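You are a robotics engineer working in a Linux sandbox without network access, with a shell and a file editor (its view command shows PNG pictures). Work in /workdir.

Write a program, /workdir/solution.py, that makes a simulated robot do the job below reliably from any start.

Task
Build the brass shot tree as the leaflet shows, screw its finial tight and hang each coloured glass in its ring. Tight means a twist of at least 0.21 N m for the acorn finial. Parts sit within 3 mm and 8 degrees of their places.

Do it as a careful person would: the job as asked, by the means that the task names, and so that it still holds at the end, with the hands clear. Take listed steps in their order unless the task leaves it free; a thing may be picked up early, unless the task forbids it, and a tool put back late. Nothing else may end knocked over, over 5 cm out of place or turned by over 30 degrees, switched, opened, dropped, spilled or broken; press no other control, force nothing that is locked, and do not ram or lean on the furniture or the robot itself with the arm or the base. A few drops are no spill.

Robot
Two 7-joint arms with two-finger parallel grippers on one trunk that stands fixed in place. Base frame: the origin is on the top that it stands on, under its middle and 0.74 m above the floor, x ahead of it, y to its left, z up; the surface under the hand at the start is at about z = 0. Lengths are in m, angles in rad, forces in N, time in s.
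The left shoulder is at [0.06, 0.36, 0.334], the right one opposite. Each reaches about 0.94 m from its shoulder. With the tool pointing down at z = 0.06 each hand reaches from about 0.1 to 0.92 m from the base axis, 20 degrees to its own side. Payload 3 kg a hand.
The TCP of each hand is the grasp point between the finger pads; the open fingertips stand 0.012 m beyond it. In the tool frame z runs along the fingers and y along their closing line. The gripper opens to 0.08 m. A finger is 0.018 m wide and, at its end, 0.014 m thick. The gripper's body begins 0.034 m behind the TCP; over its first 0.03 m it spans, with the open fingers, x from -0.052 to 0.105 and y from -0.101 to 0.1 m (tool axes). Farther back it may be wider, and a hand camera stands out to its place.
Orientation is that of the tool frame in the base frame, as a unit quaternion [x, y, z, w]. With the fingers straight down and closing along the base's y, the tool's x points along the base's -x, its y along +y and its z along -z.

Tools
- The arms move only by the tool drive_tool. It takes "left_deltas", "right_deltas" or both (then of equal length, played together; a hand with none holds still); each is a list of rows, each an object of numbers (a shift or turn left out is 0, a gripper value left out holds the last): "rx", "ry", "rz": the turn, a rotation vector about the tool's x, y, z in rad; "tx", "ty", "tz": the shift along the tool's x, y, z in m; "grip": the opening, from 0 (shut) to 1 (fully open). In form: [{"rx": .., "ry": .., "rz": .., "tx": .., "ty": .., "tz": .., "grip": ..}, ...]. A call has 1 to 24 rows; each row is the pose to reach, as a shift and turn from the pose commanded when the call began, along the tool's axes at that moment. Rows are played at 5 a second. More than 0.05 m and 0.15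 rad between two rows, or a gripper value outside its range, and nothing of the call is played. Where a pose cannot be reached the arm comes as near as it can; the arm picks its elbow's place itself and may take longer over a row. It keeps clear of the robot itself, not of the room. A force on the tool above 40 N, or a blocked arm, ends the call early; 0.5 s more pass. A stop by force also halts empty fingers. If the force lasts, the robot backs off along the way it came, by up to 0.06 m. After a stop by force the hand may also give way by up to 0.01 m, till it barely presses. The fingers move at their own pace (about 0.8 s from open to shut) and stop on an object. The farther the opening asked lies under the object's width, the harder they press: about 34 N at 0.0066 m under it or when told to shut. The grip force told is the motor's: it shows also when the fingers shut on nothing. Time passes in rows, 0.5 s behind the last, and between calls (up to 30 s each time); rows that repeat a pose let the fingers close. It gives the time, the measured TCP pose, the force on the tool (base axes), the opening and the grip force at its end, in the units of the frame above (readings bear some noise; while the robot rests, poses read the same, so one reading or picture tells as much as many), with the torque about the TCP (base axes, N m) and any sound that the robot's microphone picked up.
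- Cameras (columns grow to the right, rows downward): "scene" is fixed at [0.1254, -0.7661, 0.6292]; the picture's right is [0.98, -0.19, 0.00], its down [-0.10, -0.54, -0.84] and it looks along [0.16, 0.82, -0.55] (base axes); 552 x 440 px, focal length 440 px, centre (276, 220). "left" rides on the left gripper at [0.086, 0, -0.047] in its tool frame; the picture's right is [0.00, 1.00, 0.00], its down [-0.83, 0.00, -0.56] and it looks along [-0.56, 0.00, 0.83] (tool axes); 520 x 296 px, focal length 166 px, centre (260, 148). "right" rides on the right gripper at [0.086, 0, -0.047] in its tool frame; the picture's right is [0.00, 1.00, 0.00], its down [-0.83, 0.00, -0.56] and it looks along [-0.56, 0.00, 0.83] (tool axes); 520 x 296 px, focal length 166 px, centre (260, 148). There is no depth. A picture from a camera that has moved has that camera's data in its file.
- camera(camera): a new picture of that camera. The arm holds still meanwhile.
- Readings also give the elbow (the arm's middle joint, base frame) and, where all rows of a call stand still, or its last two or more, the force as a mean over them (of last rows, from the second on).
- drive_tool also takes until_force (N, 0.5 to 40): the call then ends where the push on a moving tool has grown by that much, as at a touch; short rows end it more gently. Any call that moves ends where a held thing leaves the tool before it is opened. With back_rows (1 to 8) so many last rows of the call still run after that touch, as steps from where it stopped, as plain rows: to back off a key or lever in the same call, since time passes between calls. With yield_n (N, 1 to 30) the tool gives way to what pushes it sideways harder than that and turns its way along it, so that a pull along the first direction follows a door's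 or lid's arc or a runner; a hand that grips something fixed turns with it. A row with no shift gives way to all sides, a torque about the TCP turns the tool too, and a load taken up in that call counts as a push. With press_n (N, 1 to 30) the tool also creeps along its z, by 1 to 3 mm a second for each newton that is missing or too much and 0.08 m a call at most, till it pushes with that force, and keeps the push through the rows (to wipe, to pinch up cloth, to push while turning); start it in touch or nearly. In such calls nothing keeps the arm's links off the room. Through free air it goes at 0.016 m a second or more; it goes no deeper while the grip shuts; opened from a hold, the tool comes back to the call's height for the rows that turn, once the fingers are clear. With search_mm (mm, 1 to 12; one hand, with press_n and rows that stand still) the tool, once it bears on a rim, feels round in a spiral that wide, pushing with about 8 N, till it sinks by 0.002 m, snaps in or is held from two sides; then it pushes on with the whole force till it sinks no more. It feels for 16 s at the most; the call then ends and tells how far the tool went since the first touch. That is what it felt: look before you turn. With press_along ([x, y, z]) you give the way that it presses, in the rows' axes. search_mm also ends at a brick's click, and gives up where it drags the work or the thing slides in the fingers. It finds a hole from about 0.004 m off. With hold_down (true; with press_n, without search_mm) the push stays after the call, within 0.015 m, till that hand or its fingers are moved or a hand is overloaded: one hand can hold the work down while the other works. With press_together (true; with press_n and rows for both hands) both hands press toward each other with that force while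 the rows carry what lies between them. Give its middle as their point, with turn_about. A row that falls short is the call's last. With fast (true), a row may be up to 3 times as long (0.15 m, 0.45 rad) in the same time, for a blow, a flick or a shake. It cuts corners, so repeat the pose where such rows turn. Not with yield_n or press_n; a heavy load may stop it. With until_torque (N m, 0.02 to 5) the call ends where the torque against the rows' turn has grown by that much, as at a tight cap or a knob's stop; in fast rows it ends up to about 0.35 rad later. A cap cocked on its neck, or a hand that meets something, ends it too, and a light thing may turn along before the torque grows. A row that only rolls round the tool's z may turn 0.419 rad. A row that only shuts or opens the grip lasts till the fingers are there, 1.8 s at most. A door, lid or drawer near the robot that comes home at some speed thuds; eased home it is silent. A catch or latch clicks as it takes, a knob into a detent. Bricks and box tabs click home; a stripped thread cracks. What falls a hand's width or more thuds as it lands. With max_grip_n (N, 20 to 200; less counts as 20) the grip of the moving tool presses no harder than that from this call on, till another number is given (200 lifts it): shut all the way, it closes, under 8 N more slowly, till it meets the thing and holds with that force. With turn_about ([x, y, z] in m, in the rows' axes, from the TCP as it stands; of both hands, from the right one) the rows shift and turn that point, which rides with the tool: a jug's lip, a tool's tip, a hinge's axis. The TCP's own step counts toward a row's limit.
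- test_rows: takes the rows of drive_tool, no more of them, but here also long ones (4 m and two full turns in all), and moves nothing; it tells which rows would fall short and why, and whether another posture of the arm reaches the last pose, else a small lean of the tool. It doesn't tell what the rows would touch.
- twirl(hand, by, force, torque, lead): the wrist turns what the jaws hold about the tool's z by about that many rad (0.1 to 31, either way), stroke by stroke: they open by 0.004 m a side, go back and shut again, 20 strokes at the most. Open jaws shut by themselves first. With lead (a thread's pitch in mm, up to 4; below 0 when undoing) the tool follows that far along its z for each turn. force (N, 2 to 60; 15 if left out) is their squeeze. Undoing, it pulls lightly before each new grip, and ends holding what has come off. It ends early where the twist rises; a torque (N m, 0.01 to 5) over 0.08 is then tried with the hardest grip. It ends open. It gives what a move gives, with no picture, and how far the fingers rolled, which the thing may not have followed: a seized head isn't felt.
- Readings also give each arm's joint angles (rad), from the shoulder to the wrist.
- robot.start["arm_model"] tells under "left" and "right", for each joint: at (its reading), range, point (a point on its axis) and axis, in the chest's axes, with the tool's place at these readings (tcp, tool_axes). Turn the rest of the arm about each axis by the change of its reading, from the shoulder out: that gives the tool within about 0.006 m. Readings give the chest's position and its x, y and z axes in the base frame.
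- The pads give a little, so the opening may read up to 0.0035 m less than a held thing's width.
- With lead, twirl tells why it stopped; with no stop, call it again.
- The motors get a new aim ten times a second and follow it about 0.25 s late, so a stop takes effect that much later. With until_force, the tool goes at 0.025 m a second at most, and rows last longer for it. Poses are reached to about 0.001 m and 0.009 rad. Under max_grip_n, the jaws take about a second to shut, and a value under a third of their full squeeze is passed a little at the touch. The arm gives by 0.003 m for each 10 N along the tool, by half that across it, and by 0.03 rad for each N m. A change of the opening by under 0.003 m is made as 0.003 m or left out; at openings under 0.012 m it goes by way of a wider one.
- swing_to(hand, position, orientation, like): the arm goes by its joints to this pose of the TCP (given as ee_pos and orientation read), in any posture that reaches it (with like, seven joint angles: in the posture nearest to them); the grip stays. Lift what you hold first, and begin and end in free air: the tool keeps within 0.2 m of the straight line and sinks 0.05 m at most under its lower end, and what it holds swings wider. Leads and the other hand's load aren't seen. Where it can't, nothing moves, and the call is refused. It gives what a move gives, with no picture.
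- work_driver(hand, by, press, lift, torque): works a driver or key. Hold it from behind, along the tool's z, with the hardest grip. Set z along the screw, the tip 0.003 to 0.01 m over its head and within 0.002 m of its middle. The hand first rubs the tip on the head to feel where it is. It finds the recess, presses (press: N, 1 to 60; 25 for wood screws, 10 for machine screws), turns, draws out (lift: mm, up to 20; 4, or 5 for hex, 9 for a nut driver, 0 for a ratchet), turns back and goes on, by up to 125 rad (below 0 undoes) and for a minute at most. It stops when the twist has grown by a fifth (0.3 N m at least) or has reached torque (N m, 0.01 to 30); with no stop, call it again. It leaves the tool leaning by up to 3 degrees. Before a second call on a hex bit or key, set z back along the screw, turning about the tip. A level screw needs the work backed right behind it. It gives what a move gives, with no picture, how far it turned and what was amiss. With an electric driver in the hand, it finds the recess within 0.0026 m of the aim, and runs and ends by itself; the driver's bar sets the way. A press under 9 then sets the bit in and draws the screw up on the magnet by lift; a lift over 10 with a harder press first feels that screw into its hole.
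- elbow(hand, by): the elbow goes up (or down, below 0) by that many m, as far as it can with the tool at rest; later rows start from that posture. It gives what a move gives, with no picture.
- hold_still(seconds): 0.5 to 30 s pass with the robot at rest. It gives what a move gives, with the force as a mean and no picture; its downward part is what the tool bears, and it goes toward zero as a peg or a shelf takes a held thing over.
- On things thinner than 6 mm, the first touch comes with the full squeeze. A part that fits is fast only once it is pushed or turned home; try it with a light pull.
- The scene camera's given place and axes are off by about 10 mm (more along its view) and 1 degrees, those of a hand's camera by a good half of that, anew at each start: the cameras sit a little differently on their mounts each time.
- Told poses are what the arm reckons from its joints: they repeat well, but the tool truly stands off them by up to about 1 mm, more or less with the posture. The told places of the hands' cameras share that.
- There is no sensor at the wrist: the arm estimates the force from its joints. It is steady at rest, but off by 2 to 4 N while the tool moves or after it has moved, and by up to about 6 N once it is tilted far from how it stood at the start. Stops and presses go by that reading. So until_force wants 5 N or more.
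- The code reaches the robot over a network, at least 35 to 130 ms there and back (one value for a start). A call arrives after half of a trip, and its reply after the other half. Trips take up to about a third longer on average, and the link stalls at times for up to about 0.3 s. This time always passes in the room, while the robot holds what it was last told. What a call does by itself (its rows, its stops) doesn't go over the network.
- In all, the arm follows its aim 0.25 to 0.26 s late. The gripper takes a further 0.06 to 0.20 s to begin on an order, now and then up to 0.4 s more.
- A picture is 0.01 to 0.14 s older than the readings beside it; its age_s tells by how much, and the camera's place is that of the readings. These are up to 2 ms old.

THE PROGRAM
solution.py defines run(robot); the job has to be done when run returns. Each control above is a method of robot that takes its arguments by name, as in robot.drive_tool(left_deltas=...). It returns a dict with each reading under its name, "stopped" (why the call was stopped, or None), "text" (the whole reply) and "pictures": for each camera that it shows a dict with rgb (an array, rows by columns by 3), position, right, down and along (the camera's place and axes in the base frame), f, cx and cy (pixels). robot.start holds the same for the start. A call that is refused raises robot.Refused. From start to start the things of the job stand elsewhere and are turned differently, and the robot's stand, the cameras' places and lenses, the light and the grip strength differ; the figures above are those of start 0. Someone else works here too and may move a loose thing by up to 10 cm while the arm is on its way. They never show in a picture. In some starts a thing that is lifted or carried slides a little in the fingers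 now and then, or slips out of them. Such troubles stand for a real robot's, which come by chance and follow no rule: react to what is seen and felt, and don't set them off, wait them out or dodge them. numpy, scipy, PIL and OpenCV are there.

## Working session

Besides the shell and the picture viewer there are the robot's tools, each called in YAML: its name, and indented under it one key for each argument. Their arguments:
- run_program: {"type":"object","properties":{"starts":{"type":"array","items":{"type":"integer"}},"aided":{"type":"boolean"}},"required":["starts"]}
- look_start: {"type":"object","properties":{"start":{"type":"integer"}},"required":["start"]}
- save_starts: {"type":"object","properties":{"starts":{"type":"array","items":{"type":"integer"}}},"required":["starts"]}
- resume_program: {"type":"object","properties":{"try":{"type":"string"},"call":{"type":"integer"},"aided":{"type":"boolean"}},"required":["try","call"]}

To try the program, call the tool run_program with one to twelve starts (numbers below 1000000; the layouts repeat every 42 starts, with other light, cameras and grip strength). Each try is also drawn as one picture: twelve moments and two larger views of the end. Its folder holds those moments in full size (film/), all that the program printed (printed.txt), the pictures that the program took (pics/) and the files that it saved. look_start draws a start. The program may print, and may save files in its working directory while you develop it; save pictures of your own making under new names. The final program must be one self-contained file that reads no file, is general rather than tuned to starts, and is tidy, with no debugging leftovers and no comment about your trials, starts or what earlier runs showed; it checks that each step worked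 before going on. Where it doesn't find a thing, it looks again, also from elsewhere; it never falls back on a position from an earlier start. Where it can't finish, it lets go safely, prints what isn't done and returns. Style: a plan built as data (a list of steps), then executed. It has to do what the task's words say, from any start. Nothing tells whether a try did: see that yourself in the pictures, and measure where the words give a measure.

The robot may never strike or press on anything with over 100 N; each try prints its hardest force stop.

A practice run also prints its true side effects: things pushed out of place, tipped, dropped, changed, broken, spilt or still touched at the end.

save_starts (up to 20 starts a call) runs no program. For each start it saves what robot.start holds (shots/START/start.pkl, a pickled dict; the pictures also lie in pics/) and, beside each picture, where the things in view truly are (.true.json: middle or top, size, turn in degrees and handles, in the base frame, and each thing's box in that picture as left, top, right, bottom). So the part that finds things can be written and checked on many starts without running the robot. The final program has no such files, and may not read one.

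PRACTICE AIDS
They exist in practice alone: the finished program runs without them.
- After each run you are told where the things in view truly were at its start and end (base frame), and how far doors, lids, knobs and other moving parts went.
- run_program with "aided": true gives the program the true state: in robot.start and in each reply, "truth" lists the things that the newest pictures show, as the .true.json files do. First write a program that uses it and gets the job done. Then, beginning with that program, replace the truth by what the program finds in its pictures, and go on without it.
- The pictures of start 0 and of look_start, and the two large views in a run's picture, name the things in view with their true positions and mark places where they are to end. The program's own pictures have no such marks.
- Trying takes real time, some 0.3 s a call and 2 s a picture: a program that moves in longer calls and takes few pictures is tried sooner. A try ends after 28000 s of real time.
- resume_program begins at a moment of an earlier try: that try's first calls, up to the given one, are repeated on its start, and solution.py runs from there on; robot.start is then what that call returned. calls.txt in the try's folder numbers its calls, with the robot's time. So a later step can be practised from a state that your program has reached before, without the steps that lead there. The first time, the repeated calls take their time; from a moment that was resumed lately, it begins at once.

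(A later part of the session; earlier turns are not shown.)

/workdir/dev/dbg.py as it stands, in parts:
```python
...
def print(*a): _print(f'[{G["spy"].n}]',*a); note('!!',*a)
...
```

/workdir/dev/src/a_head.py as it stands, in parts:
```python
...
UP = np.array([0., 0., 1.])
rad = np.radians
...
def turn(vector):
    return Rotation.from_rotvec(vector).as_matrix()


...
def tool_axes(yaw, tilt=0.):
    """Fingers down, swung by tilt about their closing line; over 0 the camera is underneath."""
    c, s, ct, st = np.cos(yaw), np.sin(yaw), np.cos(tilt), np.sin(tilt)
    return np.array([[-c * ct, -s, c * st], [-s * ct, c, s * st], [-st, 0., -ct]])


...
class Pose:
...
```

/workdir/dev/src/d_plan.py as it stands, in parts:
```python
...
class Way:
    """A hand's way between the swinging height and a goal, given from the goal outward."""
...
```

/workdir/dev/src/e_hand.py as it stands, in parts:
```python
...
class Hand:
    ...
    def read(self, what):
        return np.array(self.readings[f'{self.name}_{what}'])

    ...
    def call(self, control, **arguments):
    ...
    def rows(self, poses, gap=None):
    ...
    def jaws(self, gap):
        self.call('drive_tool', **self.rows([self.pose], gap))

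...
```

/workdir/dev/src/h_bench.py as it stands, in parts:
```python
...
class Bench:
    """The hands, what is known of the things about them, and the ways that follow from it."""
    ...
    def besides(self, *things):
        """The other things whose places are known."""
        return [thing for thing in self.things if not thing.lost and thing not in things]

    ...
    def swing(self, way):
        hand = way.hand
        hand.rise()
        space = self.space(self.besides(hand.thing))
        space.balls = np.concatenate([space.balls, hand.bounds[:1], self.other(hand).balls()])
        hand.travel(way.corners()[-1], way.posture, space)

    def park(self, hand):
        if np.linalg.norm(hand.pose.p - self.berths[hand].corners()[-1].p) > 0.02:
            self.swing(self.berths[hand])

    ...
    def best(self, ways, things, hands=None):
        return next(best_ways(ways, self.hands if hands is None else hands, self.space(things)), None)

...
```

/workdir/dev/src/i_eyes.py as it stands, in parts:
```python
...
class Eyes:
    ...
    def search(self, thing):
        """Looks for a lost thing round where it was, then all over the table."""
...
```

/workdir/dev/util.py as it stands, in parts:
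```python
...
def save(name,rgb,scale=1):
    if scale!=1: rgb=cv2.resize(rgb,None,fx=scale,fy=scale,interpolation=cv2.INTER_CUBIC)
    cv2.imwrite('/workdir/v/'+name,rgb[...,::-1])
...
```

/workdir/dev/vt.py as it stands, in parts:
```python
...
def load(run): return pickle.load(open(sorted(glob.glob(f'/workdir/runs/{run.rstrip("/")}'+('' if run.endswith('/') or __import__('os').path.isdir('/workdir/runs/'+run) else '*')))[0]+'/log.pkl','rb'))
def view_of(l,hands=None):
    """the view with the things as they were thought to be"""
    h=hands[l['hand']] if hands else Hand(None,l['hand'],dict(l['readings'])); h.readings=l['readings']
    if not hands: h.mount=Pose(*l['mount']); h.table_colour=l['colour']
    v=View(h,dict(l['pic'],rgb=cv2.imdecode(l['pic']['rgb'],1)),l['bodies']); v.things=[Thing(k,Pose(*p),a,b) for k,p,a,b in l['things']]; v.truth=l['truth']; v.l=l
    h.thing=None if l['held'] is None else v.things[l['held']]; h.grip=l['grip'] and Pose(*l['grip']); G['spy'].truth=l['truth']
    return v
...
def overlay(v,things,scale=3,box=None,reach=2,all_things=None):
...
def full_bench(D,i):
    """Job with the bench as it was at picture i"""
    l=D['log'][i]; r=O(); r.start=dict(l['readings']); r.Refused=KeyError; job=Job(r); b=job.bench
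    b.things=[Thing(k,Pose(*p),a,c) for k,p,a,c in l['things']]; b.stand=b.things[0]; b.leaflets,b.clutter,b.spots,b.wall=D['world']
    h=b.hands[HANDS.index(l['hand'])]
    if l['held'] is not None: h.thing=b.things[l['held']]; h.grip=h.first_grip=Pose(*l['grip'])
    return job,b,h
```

View /workdir/runs/041_start13/film.png

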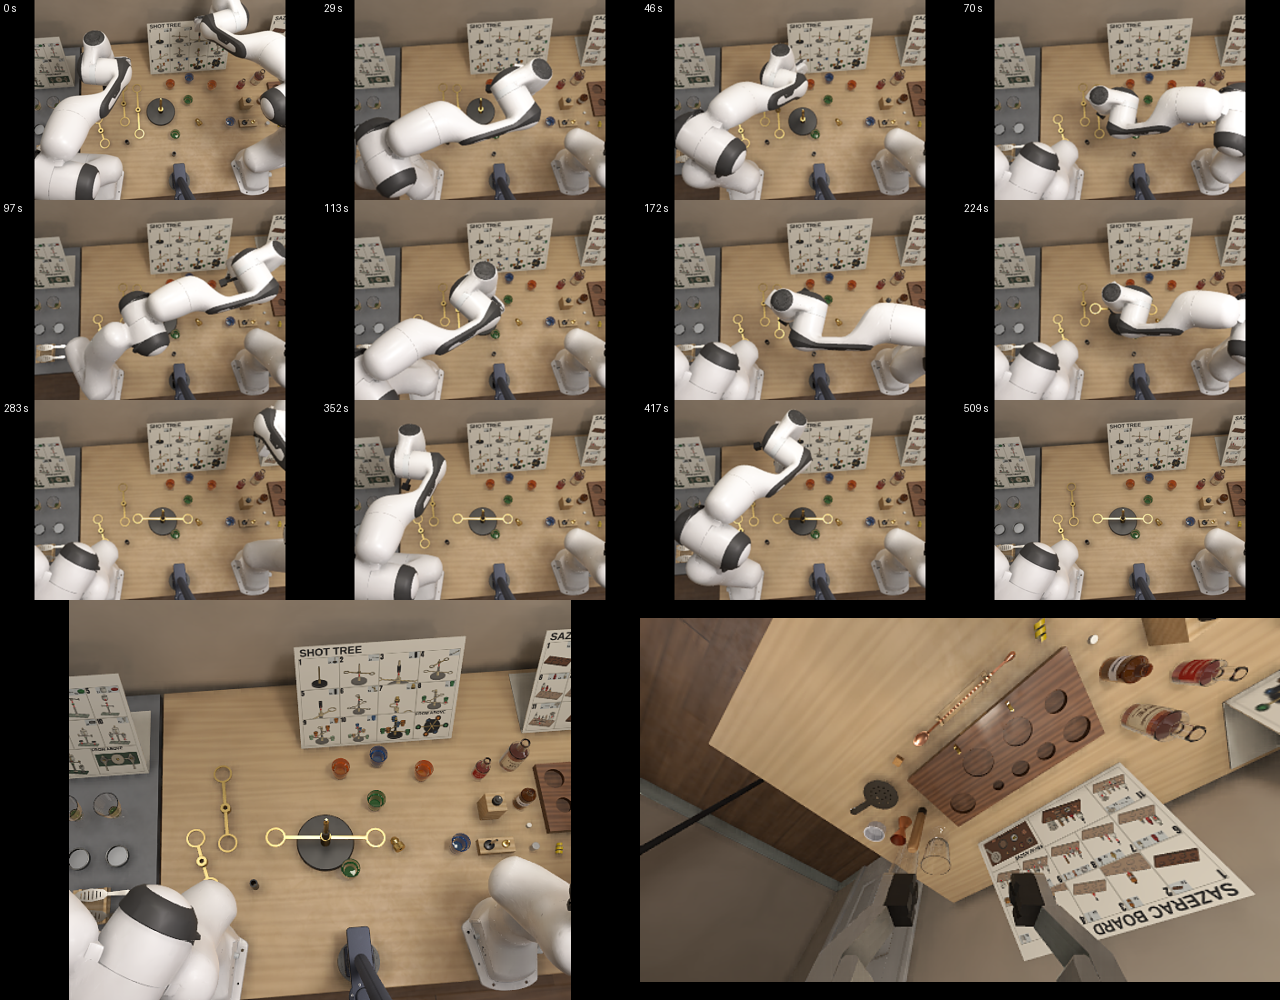

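```bash
cd /workdir/dev; cat > /tmp/e3.py <<'E'
exec(open('/workdir/dev/vt.py').read())
D=load('041_start13'); L=D['log']; ims=[]
for i in (38,39,41,42,43,44):
    v=view_of(L[i]); t=next(t for t in v.things if t.kind=='medium arm')
    if i in (41,42): t=next(t for t in view_of(L[43]).things if t.kind=='medium arm')
    print(i,[ (x['name'],x['centre'],x['tilt']) for x in L[i]['truth'] or [] if 'medium' in x['name']])
    ims.append(cv2.resize(overlay(v,[] ,3,(t.middle,100)),(500,500)))
save('a.png',np.vstack([np.hstack(ims[:3]),np.hstack(ims[3:])]))
E
python /tmp/e3.py; cat src/f1_edges.py src/f2_view.py src/f3_fit.py src/f4_find.py
```

```text
38 [('medium tree arm', [0.416, 0.255, 0.009], 0)]
39 [('medium tree arm', [0.416, 0.255, 0.009], 0)]
41 []
42 []
43 []
44 []


# ------------------------------------------------------ the edges of the things

BORES = {'hub': 0.0059, 'sleeve': 0.0066}


def cylinder(radius, low, high, bore=0.):
    return [(bore, low), (radius, low), (radius, high), (bore, high)]


def lathes(kind):
    """The round pieces of a thing: each a closed section (radius, height) and its place along x."""
    if kind == 'stand':
        return [(cylinder(DISC_RADIUS, 0., DISC_TOP - 5e-4), 0.), (cylinder(0.0132, COLLAR_TOP - 0.003, COLLAR_TOP), 0.),
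                (cylinder(STUD_RADIUS - 2e-4, STUD_FOOT, STUD_TOP - 2e-4), 0.)]
    thing = Thing(kind, None)
    bore = BORES.get(thing.shape, 0.)
    pieces = [([(bore, thing.profile[0, 1]), *thing.profile, (bore, thing.height)], 0.)]
    if kind == 'finial':
        pieces += [(cylinder(0.0038, 0., 1e-4), 0.)]
    if kind in REACH:
        pieces += [(cylinder(RING_OUT, 0., PLATE, RING_IN), side * REACH[kind]) for side in (1, -1)]
    return pieces


def straight_edges(kind):
    """Each as its two ends and the normals of the two faces that meet in it."""
    if kind in REACH:
        return [([end * 0.016, side * BAR_HALF, z], [end * (REACH[kind] - RING_OUT - 0.002), side * BAR_HALF, z],
                 [0., side, 0.], [0., 0., np.sign(z - PLATE / 2)])
                for end, side, z in product((1, -1), (1, -1), (0., PLATE))]
    edges = []
    for angle in rad(np.arange(0, 360, 60)) if kind == 'stand' else ():
        corner, face = HEX_CORNER * heading(angle), heading(angle + rad(30))
        edges += [(corner + 0.07 * UP, corner + HEX_TOP * UP, face, heading(angle - rad(30))),
                  (corner + HEX_TOP * UP, HEX_CORNER * heading(angle + rad(60)) + HEX_TOP * UP, face, face + UP / 2)]
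    return edges


@lru_cache(None)
def edge_table(kind, step):
    """Points on edges (place, direction, two normals, sharpness) and on round flanks."""
    edges, flanks = [], []
    for section, x in lathes(kind):
        section = np.array(section)
        along = np.roll(section, -1, 0) - section
        normals = unit(along[:, ::-1] * [1, -1])
        for (radius, z), before, after, length in zip(section, np.roll(normals, 1, 0), normals, along):
            if radius > 0.002 and before[0] * after[1] - before[1] * after[0] > 0:
                n = int(np.clip(2 * np.pi * radius / step, 12, 72))
                edges += [[*(radius * out + [x, 0., z]), *np.cross(UP, out), *(before[0] * out + before[1] * UP),
                           *(after[0] * out + after[1] * UP), before @ after < 0.8]
                          for out in heading(np.arange(n) * 2 * np.pi / n)]
            if after[0] > 0.2 and length[1] > 0.0015 + 0.003 * (x != 0):
                n = int(np.linalg.norm(length) / step) + 1
                flanks += [[x, *((radius, z) + length * (k + 0.5) / n), *after, side]
                           for k in range(n) for side in (1, -1)]
    for a, b, first, second in straight_edges(kind):
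        n = int(np.clip(np.linalg.norm(np.subtract(b, a)) / step, 4, 20))
        edges += [[*point, *unit(np.subtract(b, a)), *first, *second, True]
                  for point in np.linspace(a, b, 2 * n + 1)[1::2]]
    return np.array(edges, np.float32), np.array(flanks, np.float32)


def outline(kind, eyes, step):
    """For each eye, in the thing's frame: edge points, their directions and which of them face it."""
    edges, flanks = edge_table(kind, step)
    eyes = eyes.astype(np.float32)
    first, second = (eyes @ n.T > (n * edges[:, :3]).sum(1) for n in (edges[:, 6:9], edges[:, 9:12]))
    shown = np.where(edges[:, 12] > 0, first | second, first ^ second)
    x, radius, z, out, up, side = flanks.T
    to_x, to_y = eyes[:, :1] - x, eyes[:, 1:2]
    cosine = (radius - up / out * (eyes[:, 2:] - z)) / (np.hypot(to_x, to_y) + 1e-9)
    angle = np.arctan2(to_y, to_x) + side * np.arccos(cosine.clip(-1, 1))
    c, s = np.cos(angle), np.sin(angle)
    every = (len(eyes), len(edges), 3)
    return (np.concatenate([np.broadcast_to(edges[:, :3], every),
                            np.stack([x + radius * c, radius * s, z + 0 * c], -1)], 1),
            np.concatenate([np.broadcast_to(edges[:, 3:6], every), np.stack([-up * c, -up * s, out + 0 * c], -1)], 1),
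            np.concatenate([shown, np.abs(cosine) < 0.97], 1))


def hidden_by(thing, points, eye, margin):
    """Which points the thing, grown by a margin, hides from an eye."""
    points, eye = thing.pose.local(points), thing.pose.local(eye)
    ray = eye - points
    levels = np.r_[thing.profile[:, 1] - 2e-4, thing.profile[:, 1] + 2e-4, thing.height - 7e-4, 7e-4, 5e-4, PLATE - 5e-4]
    nearest = -(points[:, :2] * ray[:, :2]).sum(1) / ((ray[:, :2] ** 2).sum(1) + 1e-12)
    share = np.column_stack([nearest, (levels - points[:, 2:]) / (ray[:, 2:] + 1e-12)])
    share = share.clip(0.001 / np.linalg.norm(ray, axis=1, keepdims=True), 1)
    x, y, z = np.moveaxis(points[:, None] + share[..., None] * ray[:, None], -1, 0)
    hit = (np.hypot(x, y) < thing.radius_at(z) + margin) & (abs(z - thing.height / 2) < thing.height / 2 + margin)
    if thing.kind in REACH:
        reach = REACH[thing.kind]
        ring = abs(np.hypot(abs(x) - reach, y) - (RING_OUT + RING_IN) / 2) < (RING_OUT - RING_IN) / 2 + margin
        bar = (abs(x) < reach - RING_IN - 0.001) & (abs(y) < BAR_HALF + margin)
        hit |= (ring | bar) & (abs(z - PLATE / 2) < PLATE / 2 + margin)
    return hit.any(1)


def hidden_by_balls(balls, points, eye):
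    ray, centre = points - eye, balls[:, :3] - eye
    length = np.linalg.norm(ray, axis=1, keepdims=True)
    along = ray / length @ centre.T
    return (((centre ** 2).sum(1) - along ** 2 < balls[:, 3] ** 2) & (along > 0) & (along < length)).any(1)


# ------------------------------------------------------------------- pictures

FINGER = [[(x, y, z) for x in (-0.009, 0.009) for y, z in section] for section in (
    [(0.0003, 0.0105), (0.0135, 0.0105), (0.016, -0.012), (0.0003, -0.012)],
    [(0.004, -0.008), (0.015, 0.), (0.04, -0.04), (0.015, -0.04)])]


class View:
    """A picture from a hand's camera."""

    def __init__(self, hand, picture, bodies):
        self.hand, self.tool, self.gap, self.bodies = hand, hand.pose, hand.gap, bodies
        axes = np.column_stack([picture['right'], picture['down'], picture['along']])
        self.told = Pose(np.array(picture['position']), turn(rotvec(axes)))
        self.f, self.centre = picture['f'], np.array([picture['cx'], picture['cy']]) - 0.5
        self.rgb = np.asarray(picture['rgb'], np.float32)
        self.settle(np.zeros(6))

    def settle(self, error):
        """Works out where the camera stood, and which pixels the fingers leave open."""
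        self.error, self.camera = error, self.told @ self.hand.mount @ nudge(error * POSTURE)
        mask = np.zeros(self.rgb.shape[:2], np.uint8)
        mask[1:-1, 1:-1] = 1
        for piece, side in product(FINGER, (1, -1)):
            corners = self.project(self.tool.carry((np.array(piece) + [0., self.gap / 2, 0.]) * [1, side, 1]))
            cv2.fillConvexPoly(mask, cv2.convexHull(np.rint(corners).astype(np.int32)), 0)
        self.open = cv2.erode(mask, np.ones((3, 3))) > 0

    def pixels(self, local):
        return self.centre + self.f * local[..., :2] / np.maximum(local[..., 2:], 1e-3)

    def project(self, points):
        return self.pixels(self.camera.local(points))

    def lookup(self, image, pixels):
        """An image's values at pixels, and which of these lie in the picture and beside the fingers."""
        height, width = image.shape[:2]
        index = (pixels[..., 1] + 0.5).clip(0, height - 1).astype(int) * width \
            + (pixels[..., 0] + 0.5).clip(0, width - 1).astype(int)
        return image.reshape(height * width, *image.shape[2:])[index], self.open.ravel()[index]

    @cached_property
    def tint(self):
        """Lightness, redness and yellowness against the table, as logarithms."""
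        ratio = np.log((cv2.GaussianBlur(self.rgb, (0, 0), 0.7) + 8) / (self.hand.table_colour + 8))
        return (ratio @ np.array([[1 / 3, 1, 0], [1 / 3, -1, 1], [1 / 3, 0, -1]])).astype(np.float32)

    @cached_property
    def slopes(self):
        """How lightness and colour change along the columns and the rows."""
        mixed = self.rgb / self.hand.table_colour @ np.array([[1 / 3, 2, 0], [1 / 3, -2, 2], [1 / 3, 0, -2]])
        mixed = cv2.GaussianBlur(mixed.astype(np.float32), (0, 0), 0.6)
        return [cv2.Scharr(mixed, -1, *order, scale=1 / 32) for order in ((1, 0), (0, 1))]

    @cached_property
    def lines(self):
        """The direction across the edge at each pixel, as a doubled angle."""
        x, y = self.slopes
        xx, xy, yy = (x * x).sum(2), (x * y).sum(2), (y * y).sum(2)
        return cv2.GaussianBlur(np.dstack([xx - yy, 2 * xy]) / (xx + yy + 0.045 ** 2)[..., None], (0, 0), 1.5)

    def across(self, points, directions):
        """Unit normals, in the picture, of edges given in the camera's frame."""
        run = directions[..., :2] * points[..., 2:] - points[..., :2] * directions[..., 2:]
        return run[..., ::-1] * [1, -1] / (np.linalg.norm(run, axis=-1, keepdims=True) + 1e-12)

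    def agreement(self, kind, p, R):
        """For many poses of a thing: the summed agreement of its edges with the picture, and their number."""
        camera = self.camera
        p, R = camera.local(p).astype(np.float32), (R.transpose(0, 2, 1) @ camera.R).astype(np.float32)
        points, directions, shown = outline(kind, -(R @ p[..., None])[..., 0], 0.006)
        points, directions = points @ R + p[:, None], directions @ R
        x, y = np.moveaxis(self.across(points, directions), -1, 0)
        line, seen = self.lookup(self.lines, self.pixels(points))
        shown = shown & seen
        return (shown * (line[..., 0] * (x * x - y * y) + line[..., 1] * 2 * x * y)).sum(1), shown.sum(1)

    def edges(self, thing, others, step=0.003):
        """A thing's edge points that are in sight, in its own frame, with their pixels and normals."""
        camera = self.camera
        points, directions, shown = (a[0] for a in outline(thing.kind, thing.pose.local(camera.p)[None], step))
        world = thing.pose.carry(points)
        shown = shown & self.lookup(self.open, self.project(world))[1] & ~hidden_by(thing, world, camera.p, -4e-4)
        shown &= ~hidden_by_balls(self.bodies, world, camera.p)
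        for other in others:
            shown &= ~hidden_by(other, world, camera.p, 0.001)
        local = camera.local(world[shown])
        return points[shown], self.pixels(local), self.across(local, directions[shown] @ thing.pose.R.T @ camera.R)

    def nearest_edges(self, pixels, normals, reach):
        """How far along each normal the picture has an edge, and how clear that is."""
        offsets = np.arange(-reach - 0.5, reach + 0.6, 0.5)
        if not len(pixels):
            return np.zeros(0), np.zeros(0)
        line = (pixels[:, None] + offsets[:, None] * normals[:, None]).astype(np.float32)
        x, y = (cv2.remap(slope, line, None, cv2.INTER_CUBIC) for slope in self.slopes)
        nx, ny = normals.T[..., None, None]
        strength, skew = np.linalg.norm(x * nx + y * ny, axis=2), np.linalg.norm(y * nx - x * ny, axis=2)
        before, here, after = strength[:, :-2], strength[:, 1:-1], strength[:, 2:]
        clarity = (here ** 2 - 2 * skew[:, 1:-1] ** 2) / (here ** 2 + 0.05 ** 2) * (here >= before) * (here > after)
        best = np.arange(len(pixels)), (clarity * here ** 0.3 * np.exp(-(offsets[1:-1] / reach) ** 2)).argmax(1)
        shift = 0.25 * (before - after)[best] / np.minimum((before + after - 2 * here)[best], -1e-9)
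        return offsets[1:-1][best[1]] + shift.clip(-0.25, 0.25), clarity[best].clip(0, None)


# -------------------------------------------------------------------- fitting

ON_TABLE = np.array([0.01, 0.01, 0., 0., 0., 0.15])      # spreads: shifts along three axes, turns about them
MOUNT = np.array([0.005, 0.005, 0.01, 0.012, 0.012, 0.012])
POSTURE = np.array([5e-4, 5e-4, 5e-4, 7e-4, 7e-4, 7e-4])


def nudge(x):
    return Pose(x[:3], turn(x[3:]))


def evidence(view, thing, others, reach):
    """A thing's edge points, what a shift of each does in pixels, how far off each lies, and its weight."""
    points, pixels, normals = view.edges(thing, others)
    offsets, clarity = view.nearest_edges(pixels, normals, reach)
    points, camera = thing.pose.carry(points), view.camera
    scale = view.f / camera.local(points)[:, 2:]
    pulls = scale * np.column_stack([normals, -((pixels - view.centre) * normals).sum(1) / view.f]) @ camera.R.T
    return points, pulls, offsets, 3 * clarity * (clarity > 0.3) * np.minimum(1, 0.0012 * scale[:, 0])


def leverage(frame, points, pulls):
    return np.hstack([pulls @ frame.R, np.cross(points - frame.p, pulls) @ frame.R])


def best_step(J, offsets, weights, x, reach):
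    """A least-squares step, in units of the spreads, that gives little weight to stray edges."""
    step = np.zeros(len(x))
    for scale in reach * np.array([1., 0.5, 0.35, 0.35]):
        weighted = J.T * weights / (1 + ((offsets - J @ step) / scale) ** 2)
        step = np.linalg.solve(weighted @ J + np.eye(len(x)), weighted @ offsets - x)
    return step


def fit(thing, views, others, spread=ON_TABLE, frame=None, reaches=(3, 2, 1.5, 1.5), swelling=0.):
    """The thing where its edges lie best on the pictures'.

    It moves along a frame's axes; with swelling, its outline may look so much too wide or narrow."""
    frame = frame or Pose(thing.pose.p)
    rest, x = frame.inverse() @ thing.pose, np.zeros(6)
    for reach in reaches:
        points, pulls, offsets, weights = map(np.concatenate, zip(*(evidence(v, thing, others, reach) for v in views)))
        outward = np.sign((pulls * (points - thing.middle)).sum(1)) * np.linalg.norm(pulls, axis=1)
        J = np.column_stack([leverage(frame, points, pulls) * spread, outward * swelling])
        x += best_step(J, offsets, weights, np.r_[x, 0.], reach)[:6]
        thing = replace(thing, pose=frame @ nudge(x * spread) @ rest)
    return thing


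def support(thing, views, others):
    """The share of a thing's edges in sight that the pictures show, and the number of these."""
    found = [view.nearest_edges(*view.edges(thing, others)[1:], 1.5) for view in views]
    offsets, clarity = map(np.concatenate, zip(*found))
    return (np.minimum(clarity / 0.5, 1) / (1 + (offsets / 1.1) ** 4)).sum() / (len(offsets) + 3), len(offsets)


def calibrate(stand, views, reaches, below=np.inf):
    """Fits the stand's place, the cameras' mounts and each picture's own small error together."""
    hands = list(dict.fromkeys(view.hand for view in views))
    for reach in reaches:
        x = np.concatenate([np.zeros(6), *(np.r_[h.mount.p, rotvec(h.mount.R)] / MOUNT for h in hands),
                            *(view.error for view in views)])
        rows = []
        for k, view in enumerate(views):
            points, pulls, offsets, weights = evidence(view, stand, [], reach)
            J = np.zeros((len(points), len(x) // 6, 6))
            J[:, 0] = leverage(stand.pose, points, pulls) * ON_TABLE
            J[:, 1 + hands.index(view.hand)] = -leverage(view.camera, points, pulls) * MOUNT
            J[:, 1 + len(hands) + k] = -leverage(view.camera, points, pulls) * POSTURE
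            rows.append((J.reshape(-1, len(x)), offsets, weights * (points[:, 2] < below)))
        x = (x + best_step(*map(np.concatenate, zip(*rows)), x, reach)).reshape(-1, 6)
        stand.pose = stand.pose @ nudge(x[0] * ON_TABLE)
        for hand, mount in zip(hands, x[1:]):
            hand.mount = nudge(mount * MOUNT)
        for view, error in zip(views, x[1 + len(hands):]):
            view.settle(error)


def table_colour(views):
    points = np.stack(np.meshgrid(np.arange(0.15, 0.5, 0.01), np.arange(-0.3, 0.45, 0.01), [0.]), -1).reshape(-1, 3)
    samples = (view.lookup(view.rgb, view.project(points)) for view in views)
    return np.median(np.concatenate([colour[seen] for colour, seen in samples]), 0)


# -------------------------------------------------------------------- finding

FIELD = np.array([[-0.08, -0.56], [0.66, 0.72]])     # the corners of the stretch of table that is searched
SIGNS = {                                            # by lightness, redness and yellowness against the table
    'stand': lambda light, red, yellow: (light < -0.3) & (yellow < -0.13) & (red > -0.25),
    'brass': lambda light, red, yellow: (yellow > 0.11) & (abs(red) < 0.17),
    'sleeve': lambda light, red, yellow: (light < -0.8) & (abs(red) < 0.16) & (abs(yellow + 0.05) < 0.22),
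    'green glass': lambda light, red, yellow: (red < -0.15) & (yellow > 0.06),
    'orange glass': lambda light, red, yellow: (red > 0.24) & (yellow > 0.12),
    'blue glass': lambda light, red, yellow: (yellow < -0.36) & (red < -0.03),
    'paper': lambda light, red, yellow: (light > -0.5) & (red < -0.04) & (abs(yellow + 0.16) < 0.09)}


def raster(corners, step):
    x, y = (np.arange(low, high, step) for low, high in np.transpose(corners))
    return np.stack(np.meshgrid(x, y, [0.], indexing='ij'), -1)[:, :, 0]


def colour_share(kind, views, points):
    """In what share of the pictures each point has a kind's colour."""
    sign, hits, looks = SIGNS.get(kind, SIGNS['brass']), 0, 0
    for view in views:
        tint, seen = view.lookup(view.tint, view.project(points))
        hits, looks = hits + (seen & sign(*np.moveaxis(tint, -1, 0))), looks + seen
    return hits / np.maximum(looks, min(len(views), 1 + len(views) // 5))


def peaks(image, places, radius, least, most):
    top = (image == ndimage.maximum_filter(image, 2 * radius + 1)) & (image > least)
    return places[top][np.argsort(-image[top])[:most]]


def find_stands(views, corners=FIELD):
    """Roughly, the likeliest first: dark discs with bare table round them, other than the robot's foot."""
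    places = raster(corners, 0.006)
    share = colour_share('stand', views, places + DISC_TOP * UP)
    radius = np.hypot(*np.mgrid[-19:20, -19:20]) * 0.006
    inside, around = radius < 0.07, abs(radius - 0.1) < 0.015
    contrast = ndimage.correlate(share, inside / inside.sum() - around / around.sum()) * (apart(places, UP) > 0.12)
    return [Thing('stand', standing(place)) for place in peaks(contrast, places, 10, 0.25, 3)]


def best_pose(thing, views, p, R):
    """The thing in that one of many poses which agrees best with the pictures."""
    sums, counts = np.sum([view.agreement(thing.kind, p, R) for view in views], 0)
    best = (sums / (counts + 0.3 * counts.max() + 1)).argmax()
    return replace(thing, pose=Pose(p[best], R[best]))


def best_of(thing, views, turns, reach, step):
    """The thing shifted on a raster and turned about the upright to suit the pictures."""
    shifts = raster([[-reach] * 2, [reach + step / 2] * 2], step).reshape(-1, 3)
    spins = turn(np.outer(turns, UP))
    p = (thing.middle + spins @ (thing.pose.p - thing.middle) + shifts[:, None]).reshape(-1, 3)
    return best_pose(thing, views, p, np.tile(spins @ thing.pose.R, (len(shifts), 1, 1)))


def best_slide(thing, view, turns):
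    """The held thing slid between the pads and turned about the closing line to suit a picture."""
    tool = view.tool
    shifts = raster([[-0.006] * 2, [0.007] * 2], 0.0015).reshape(-1, 3) @ tool.R.T[[0, 2, 1]]
    spins = turn(np.outer(turns, tool.R[:, 1]))
    p = (tool.p + spins @ (thing.pose.p - tool.p) + shifts[:, None]).reshape(-1, 3)
    return best_pose(thing, [view], p, np.tile(spins @ thing.pose.R, (len(shifts), 1, 1)))


def nearest_views(views, point, most):
    seeing = [view for view in views if view.lookup(view.open, view.project(point))[1]]
    return sorted(seeing, key=lambda view: np.linalg.norm(view.camera.p - point))[:most]


def in_sight(thing, view, others):
    """The share of a thing's edges, of those that face a camera, that nothing hides."""
    facing = outline(thing.kind, thing.pose.local(view.camera.p)[None], 0.003)[2].sum()
    return len(view.edges(thing, others)[0]) / facing


def likeness(thing, views, others):
    """How well edges and colour speak for a thing being where it is thought; None if it is out of sight."""
    edges, count = support(thing, views, others)
    if count < 15:
        return None
    if thing.kind in REACH:        # it has edges enough, and its flat hub may glare white
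        return edges
    levels = np.array([0.25, 0.5, 0.75]) * thing.height
    points = thing.pose.carry(np.concatenate([circle(0.7 * thing.radius_at(z), z) for z in levels]))
    colour = colour_share(thing.kind, views, points).mean()
    return edges * min(1., 0.35 + 1.3 * colour)


def candidates(kind, views, others, corners, tilt):
    """Places in a stretch of table where a kind of thing seems to rest at a tilt, the likeliest first."""
    thing, places, found = Thing(kind, None), raster(corners, 0.003), []
    fallen = np.sin(tilt) > 0.5
    if fallen:
        heights = [thing.profile[:, 0].mean()]
    else:
        heights = np.array([0.15, 0.5, 0.85]) * thing.height
    stand = next((other for other in others if other.kind == 'stand'), None)
    if stand:
        places[..., 2] = DISC_TOP * (apart(places, stand.pose.p) < DISC_RADIUS)
    share = np.mean([colour_share(kind, views, places + z * UP) for z in heights], 0)
    for other in others:
        if other.pose.p[2] < 0.03:
            share[apart(places, other.middle) < (0.02 if other is stand else other.profile[:, 0].max() + 0.004)] = 0
    share = ndimage.gaussian_filter(share, thing.profile[:, 0].max() / 0.006)
    for place in peaks(share, places, 4, 0.17, 20 if kind in REACH else 8):
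        near = nearest_views(views, place + 0.01 * UP, 6)
        if not near:
            continue
        thing.pose = (resting(thing, place, tilt) if tilt else standing(place)).shifted(place[2] * UP)
        if fallen:
            guess = best_of(thing, near, rad(np.arange(0, 360, 15)), 0.009, 0.003)
        elif kind in REACH:
            hub = best_of(Thing('hub', thing.pose), near, [0.], 0.012, 0.002)
            guess = best_of(Thing(kind, hub.pose), near, rad(np.arange(0, 180, 1.5)), 0., 1.)
        else:
            guess = best_of(thing, near, [0.], 0.012, 0.002)
        guess = fit(guess, near, others)
        found.append((likeness(guess, near, others) or 0., guess))
    return sorted(found, key=lambda entry: -entry[0])


def find_leaflets(views):
    """Balls over the leaflets, which lean back from a sharp edge of paper on the table."""
    places = raster([[0.36, -1.], [0.78, 1.]], 0.005)
    paper = ndimage.uniform_filter(colour_share('paper', views, places), (3, 11))
    behind = ndimage.uniform_filter1d(paper, 16, 0, origin=-8)
    edge = np.minimum(np.roll(paper, -2, 0) - np.roll(paper, 2, 0), behind + 0.1)[2:-16]
    front, sharp = places[2 + edge.argmax(0), 0, 0], ndimage.binary_opening(edge.max(0) > 0.3, np.ones(8))
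    if not sharp.any():
        return np.zeros((0, 4))
    y = places[0, :, 1]
    front = np.interp(y, y[sharp], ndimage.median_filter(front[sharp], 15))
    feet = np.column_stack([front, y, 0 * y])[ndimage.binary_closing(sharp, np.ones(20))][1::5]
    face = feet[:, None] + np.outer(np.linspace(0, 0.29, 12), [0.5, 0., 0.866]) + [0.017, 0., -0.01]
    return padded(face.reshape(-1, 3), 0.023)


def wooden(view):
    return (np.abs(view.tint) < [0.25, 0.06, 0.08]).all(2)


def bare_pixels(view):
    """Where a picture shows a stretch of bare table, or any wide and even surface."""
    x, y = (cv2.GaussianBlur(slope, (0, 0), 0.8) for slope in view.slopes)
    slope = np.sqrt((x * x + y * y).sum(2))
    even = ndimage.binary_opening(slope < max(0.016, 2.4 * np.percentile(slope, 30)), np.ones((2, 2)))
    labels = ndimage.label(even)[0]
    size = np.bincount(labels.ravel(), 1 + 7 * wooden(view).ravel())
    return ndimage.binary_dilation(even & (size[labels] > 4000))


def find_clutter(views, things, fixed):
    """Balls over what else stands about, as high as the pictures leave it possible; and spots of open table."""
    places = raster(FIELD, 0.01)[:, :, None] + np.outer(np.arange(0.005, 0.16, 0.01), UP)
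    foot = places[:, :, 0]
    free, looks = np.zeros((2, *places.shape[:3]))
    table, shown = np.zeros((2, *foot.shape[:2]))
    for view in views:
        pixels = view.project(places)
        bare, seen = view.lookup(bare_pixels(view), pixels)
        free, looks = free + (bare & seen), looks + seen
        table += (bare & seen)[..., 0] & view.lookup(wooden(view), pixels[:, :, 0])[0]
        shown += seen[..., 0] & ~hidden_by_balls(view.bodies, foot.reshape(-1, 3), view.camera.p).reshape(shown.shape)
    ours = cKDTree(np.concatenate([thing.balls()[:, :2] for thing in things])).query(foot[..., :2])[0] < 0.026
    known = ours | (shown < 2)
    for *centre, radius in fixed[fixed[:, 2] < 0.1]:
        known |= apart(foot, centre) < radius + 0.025
    solid = np.logical_and.accumulate((free <= looks // 8)[..., 1:], 2) & ~known[..., None]
    solid[..., :7] |= solid[..., 3:4]
    solid = ndimage.binary_dilation(solid & solid[..., 2:3])
    spots = ndimage.binary_erosion(ours | (table >= 2), iterations=4)
    return padded(places[:, :, 1:][solid & ~ndimage.binary_erosion(solid)], 0.008), foot[::2, ::2][spots[::2, ::2]]


def hexagon_yaw(stand, views):
    """The bearing of a corner of the post, from the directions of the edges round its top."""
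    patch = raster([[-0.009] * 2, [0.009] * 2], 0.0002)
    inside, total = apart(patch, UP) < 0.0085, 0
    for view in views:
        if apart(view.camera.p, stand.pose.p) < 0.01:
            pixels = view.project(patch + at_height(stand.pose.p, HEX_TOP)).astype(np.float32)
            image = cv2.GaussianBlur(np.log(cv2.remap(view.rgb, pixels, None, cv2.INTER_CUBIC).clip(0) + 10), (0, 0), 1.5)
            x, y = np.gradient(image @ np.array([1., 0., -0.5]))
            slope = x + 1j * y
            total += (inside * slope ** 6 / (abs(slope) ** 4 + 1e-12) / (abs(slope) ** 2 + 0.05 ** 2)).sum()
    return np.angle(-total) / 6
```

View /workdir/v/a.png

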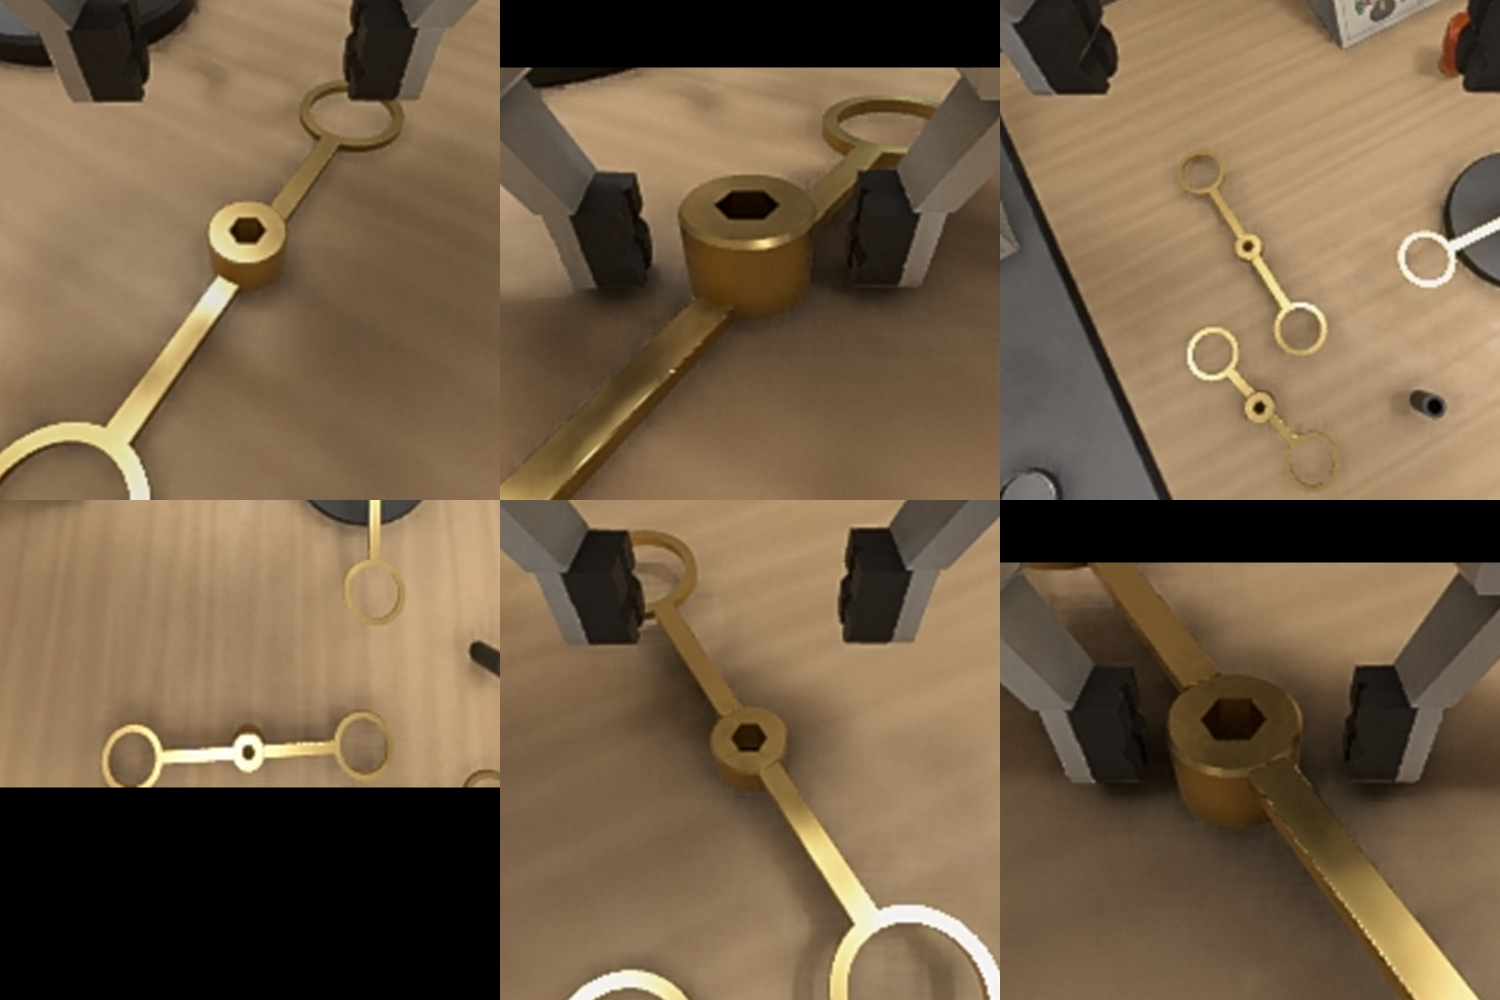

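View /workdir/runs/041_start38/film.png

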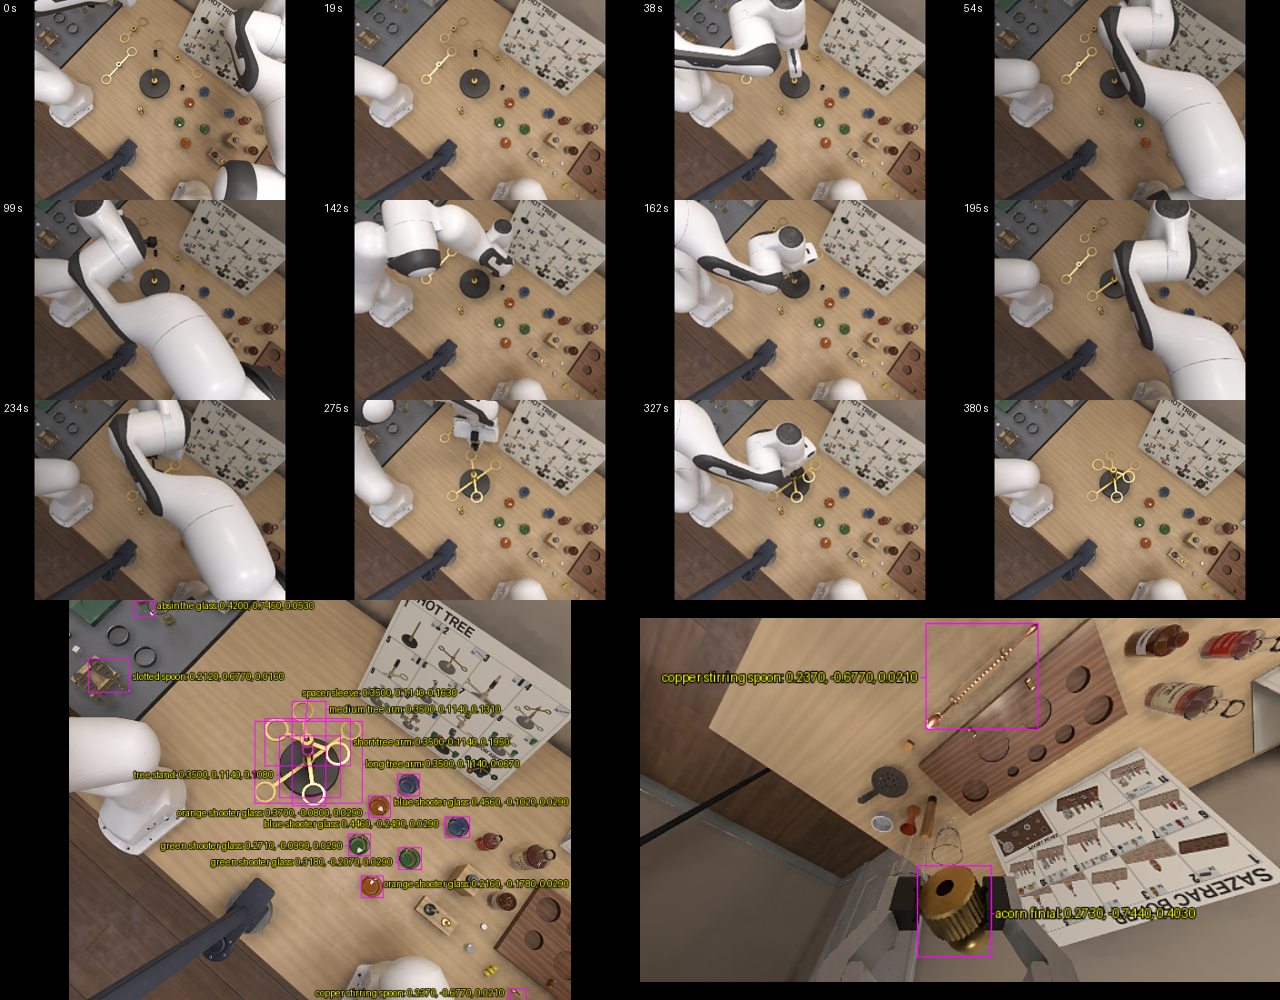

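```bash
cd /workdir/dev; cat mk.sh; cat ed.py; cat > /tmp/h1.py <<'E'
exec(open('/workdir/dev/vt.py').read())
D=load('041_start13'); job,b,h=full_bench(D,42)
for x,z in ((0.42,0.42),(0.5,0.42),(0.36,0.45)):
  for hand,s in zip(b.hands,(1,-1)):
    out=[]
    for roll in range(0,360,30):
        R=tool_axes(-s*np.pi/2,rad(90))@turn(UP*rad(180+roll))
        w=b.best([Way(Pose(np.array([x,0,z]),R),gap=0.046,out=(np.array([0,s*0.1,0]),))],b.besides(),[hand])
        out.append('%d:%s'%(roll,'%.0f'%w.cost if w else '-'))
    print(x,z,hand.name,R[:,2],*out)
E
OMP_NUM_THREADS=1 python /tmp/h1.py
```

```text
#!/bin/bash
cd /workdir/dev; cat src/*.py "$@" > ../solution.py; python -m py_compile ../solution.py && wc -l ../solution.py
def sub(f,a,b):
    import glob
    f=glob.glob(f'/workdir/dev/src/{f}*.py')[0] if len(f)<3 else f
    s=open(f).read(); assert s.count(a)==1,(f,a,s.count(a)); open(f,'w').write(s.replace(a,b))
def cut(f,a,b,new):
    import glob
    f=glob.glob(f'/workdir/dev/src/{f}*.py')[0] if len(f)<3 else f
    s=open(f).read(); i=s.index(a); j=s.index(b,i) if b else len(s); open(f,'w').write(s[:i]+new+s[j:])
0.42 0.42 left [ 0. -1. -0.] 0:2 30:2 60:2 90:2 120:2 150:2 180:2 210:2 240:2 270:4 300:5 330:2
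0.42 0.42 right [ 0.  1. -0.] 0:2 30:2 60:5 90:- 120:2 150:2 180:2 210:2 240:2 270:2 300:2 330:2
0.5 0.42 left [ 0. -1. -0.] 0:2 30:2 60:2 90:2 120:2 150:2 180:2 210:2 240:2 270:4 300:5 330:2
0.5 0.42 right [ 0.  1. -0.] 0:2 30:2 60:5 90:- 120:2 150:2 180:2 210:2 240:2 270:2 300:2 330:2
0.36 0.45 left [ 0. -1. -0.] 0:3 30:4 60:7 90:2 120:2 150:2 180:2 210:2 240:2 270:8 300:- 330:3
0.36 0.45 right [ 0.  1. -0.] 0:3 30:3 60:- 90:- 120:2 150:2 180:2 210:2 240:2 270:2 300:7 330:4
```

```bash
cd /workdir/dev; cat > x9.py <<'E'

def run(robot):
    b=Bench(robot); L,R=b.hands
    def pose(s,roll,shift): return Pose(np.array([0.42,0,0.42])+shift,tool_axes(-s*np.pi/2,rad(90))@turn(UP*rad(180+roll)))
    b.park(R)
    w=b.best([Way(pose(1,0,[0,0,-0.01]))],[],[L]); b.swing(w); L.jaws(0.028); print(L.pose.p,L.pose.R.round(2).tolist())
    for roll in (0,270,180):
        w=b.best([Way(pose(-1,roll,[0,-0.12,-0.01]))],[],[R]); b.swing(w); R.jaws(0.046); print('roll',roll,R.pose.p)
        for gap in (0.028,0.008):
            L.jaws(gap)
            for dx,dz in ((0,0),(0,0.03),(0,-0.03),(0,0.045),(0.03,0)):
                ys=np.linspace(-0.07,0.01,17)
                t=R.call('test_rows',**R.rows([pose(-1,roll,[dx,y,dz]) for y in ys],0.046))['text']
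                m=re.search(r'fall short: row (\d+)',t)
                print('  gap',gap,dx,dz,'short at y %.3f'%ys[int(m[1])-1] if m else 'ok', t[:150] if m and dx==dz==0 and gap>0.02 else '')
E
./mk.sh x9.py
```

```text
2037 ../solution.py
```

run_program:
  starts: [0]
  aided: true

```text
start 0: the program ran to its end; ended at 33 s after 48 calls; force stops 0; side effects: none; picture: runs/042_start0/film.png
truly, at the start (base frame, m): tree stand middle [0.285, 0.044, 0.108], turned -88.0 degrees; long tree arm middle [0.319, 0.171, 0.009], turned 4.0 degrees; spacer sleeve middle [0.227, -0.261, 0.023], turned -113.0 degrees; green shooter glass middle [0.371, -0.264, 0.029], turned 120.0 degrees; green shooter glass middle [0.419, -0.045, 0.029], turned 44.0 degrees; medium tree arm middle [0.342, 0.261, 0.009], turned -4.0 degrees; spacer sleeve middle [0.131, -0.1, 0.023], turned 7.0 degrees; orange shooter glass middle [0.194, -0.185, 0.029], turned 144.0 degrees; orange shooter glass middle [0.294, -0.09, 0.029], turned 90.0 degrees; short tree arm middle [0.318, 0.366, 0.009], turned -11.0 degrees; blue shooter glass middle [0.367, -0.181, 0.029], turned 99.0 degrees; blue shooter glass middle [0.444, 0.042, 0.029], turned -43.0 degrees; acorn finial middle [0.291, -0.274, 0.012], turned -30.0 degrees; shot tree leaflet middle [0.618, -0.205, 0.133], turned -90.0 degrees; red dasher bottle middle [0.415, -0.375, 0.05], turned -90.0 degrees; small rye bottle middle [0.44, -0.465, 0.07], turned -90.0 degrees
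truly, at the end (base frame, m): tree stand middle [0.285, 0.044, 0.108], turned -88.0 degrees; long tree arm middle [0.319, 0.171, 0.009], turned 4.0 degrees; spacer sleeve middle [0.227, -0.261, 0.023], turned -113.0 degrees; green shooter glass middle [0.371, -0.264, 0.029], turned 120.0 degrees; green shooter glass middle [0.419, -0.045, 0.029], turned 44.0 degrees; medium tree arm middle [0.342, 0.261, 0.009], turned -4.0 degrees; spacer sleeve middle [0.131, -0.1, 0.023], turned 7.0 degrees; orange shooter glass middle [0.194, -0.185, 0.029], turned 144.0 degrees; orange shooter glass middle [0.294, -0.09, 0.029], turned 90.0 degrees; short tree arm middle [0.318, 0.366, 0.009], turned -11.0 degrees; blue shooter glass middle [0.367, -0.181, 0.029], turned 99.0 degrees; blue shooter glass middle [0.444, 0.042, 0.029], turned -43.0 degrees; acorn finial middle [0.291, -0.274, 0.012], turned -30.0 degrees; shot tree leaflet middle [0.618, -0.205, 0.133], turned -90.0 degrees; mist pump middle [0.31, -0.385, 0.057], turned -90.0 degrees
[4.204e-01 3.000e-04 4.198e-01] [[0.0, -1.0, 0.0], [0.0, 0.0, -1.0], [1.0, 0.0, 0.0]]
roll 0 [ 0.4204 -0.1208  0.4197]
  gap 0.028 0 0 ok 
  gap 0.028 0 0.03 ok 
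  gap 0.028 0 -0.03 ok 
  gap 0.028 0 0.045 ok 
  gap 0.028 0.03 0 ok 
  gap 0.008 0 0 ok 
  gap 0.008 0 0.03 ok 
  gap 0.008 0 -0.03 ok 
  gap 0.008 0 0.045 ok 
  gap 0.008 0.03 0 ok 
roll 270 [ 0.4206 -0.1204  0.4198]
  gap 0.028 0 0 ok 
  gap 0.028 0 0.03 ok 
  gap 0.028 0 -0.03 ok 
  gap 0.028 0 0.045 ok 
  gap 0.028 0.03 0 ok 
  gap 0.008 0 0 ok 
  gap 0.008 0 0.03 ok 
  gap 0.008 0 -0.03 ok 
  gap 0.008 0 0.045 ok 
  gap 0.008 0.03 0 ok 
roll 180 [ 0.4201 -0.1205  0.4202]
  gap 0.028 0 0 ok 
  gap 0.028 0 0.03 ok 
  gap 0.028 0 -0.03 ok 
  gap 0.028 0 0.045 ok 
  gap 0.028 0.03 0 ok 
  gap 0.008 0 0 ok 
  gap 0.008 0 0.03 ok 
  gap 0.008 0 -0.03 ok 
  gap 0.008 0 0.045 ok 
  gap 0.008 0.03 0 ok
```

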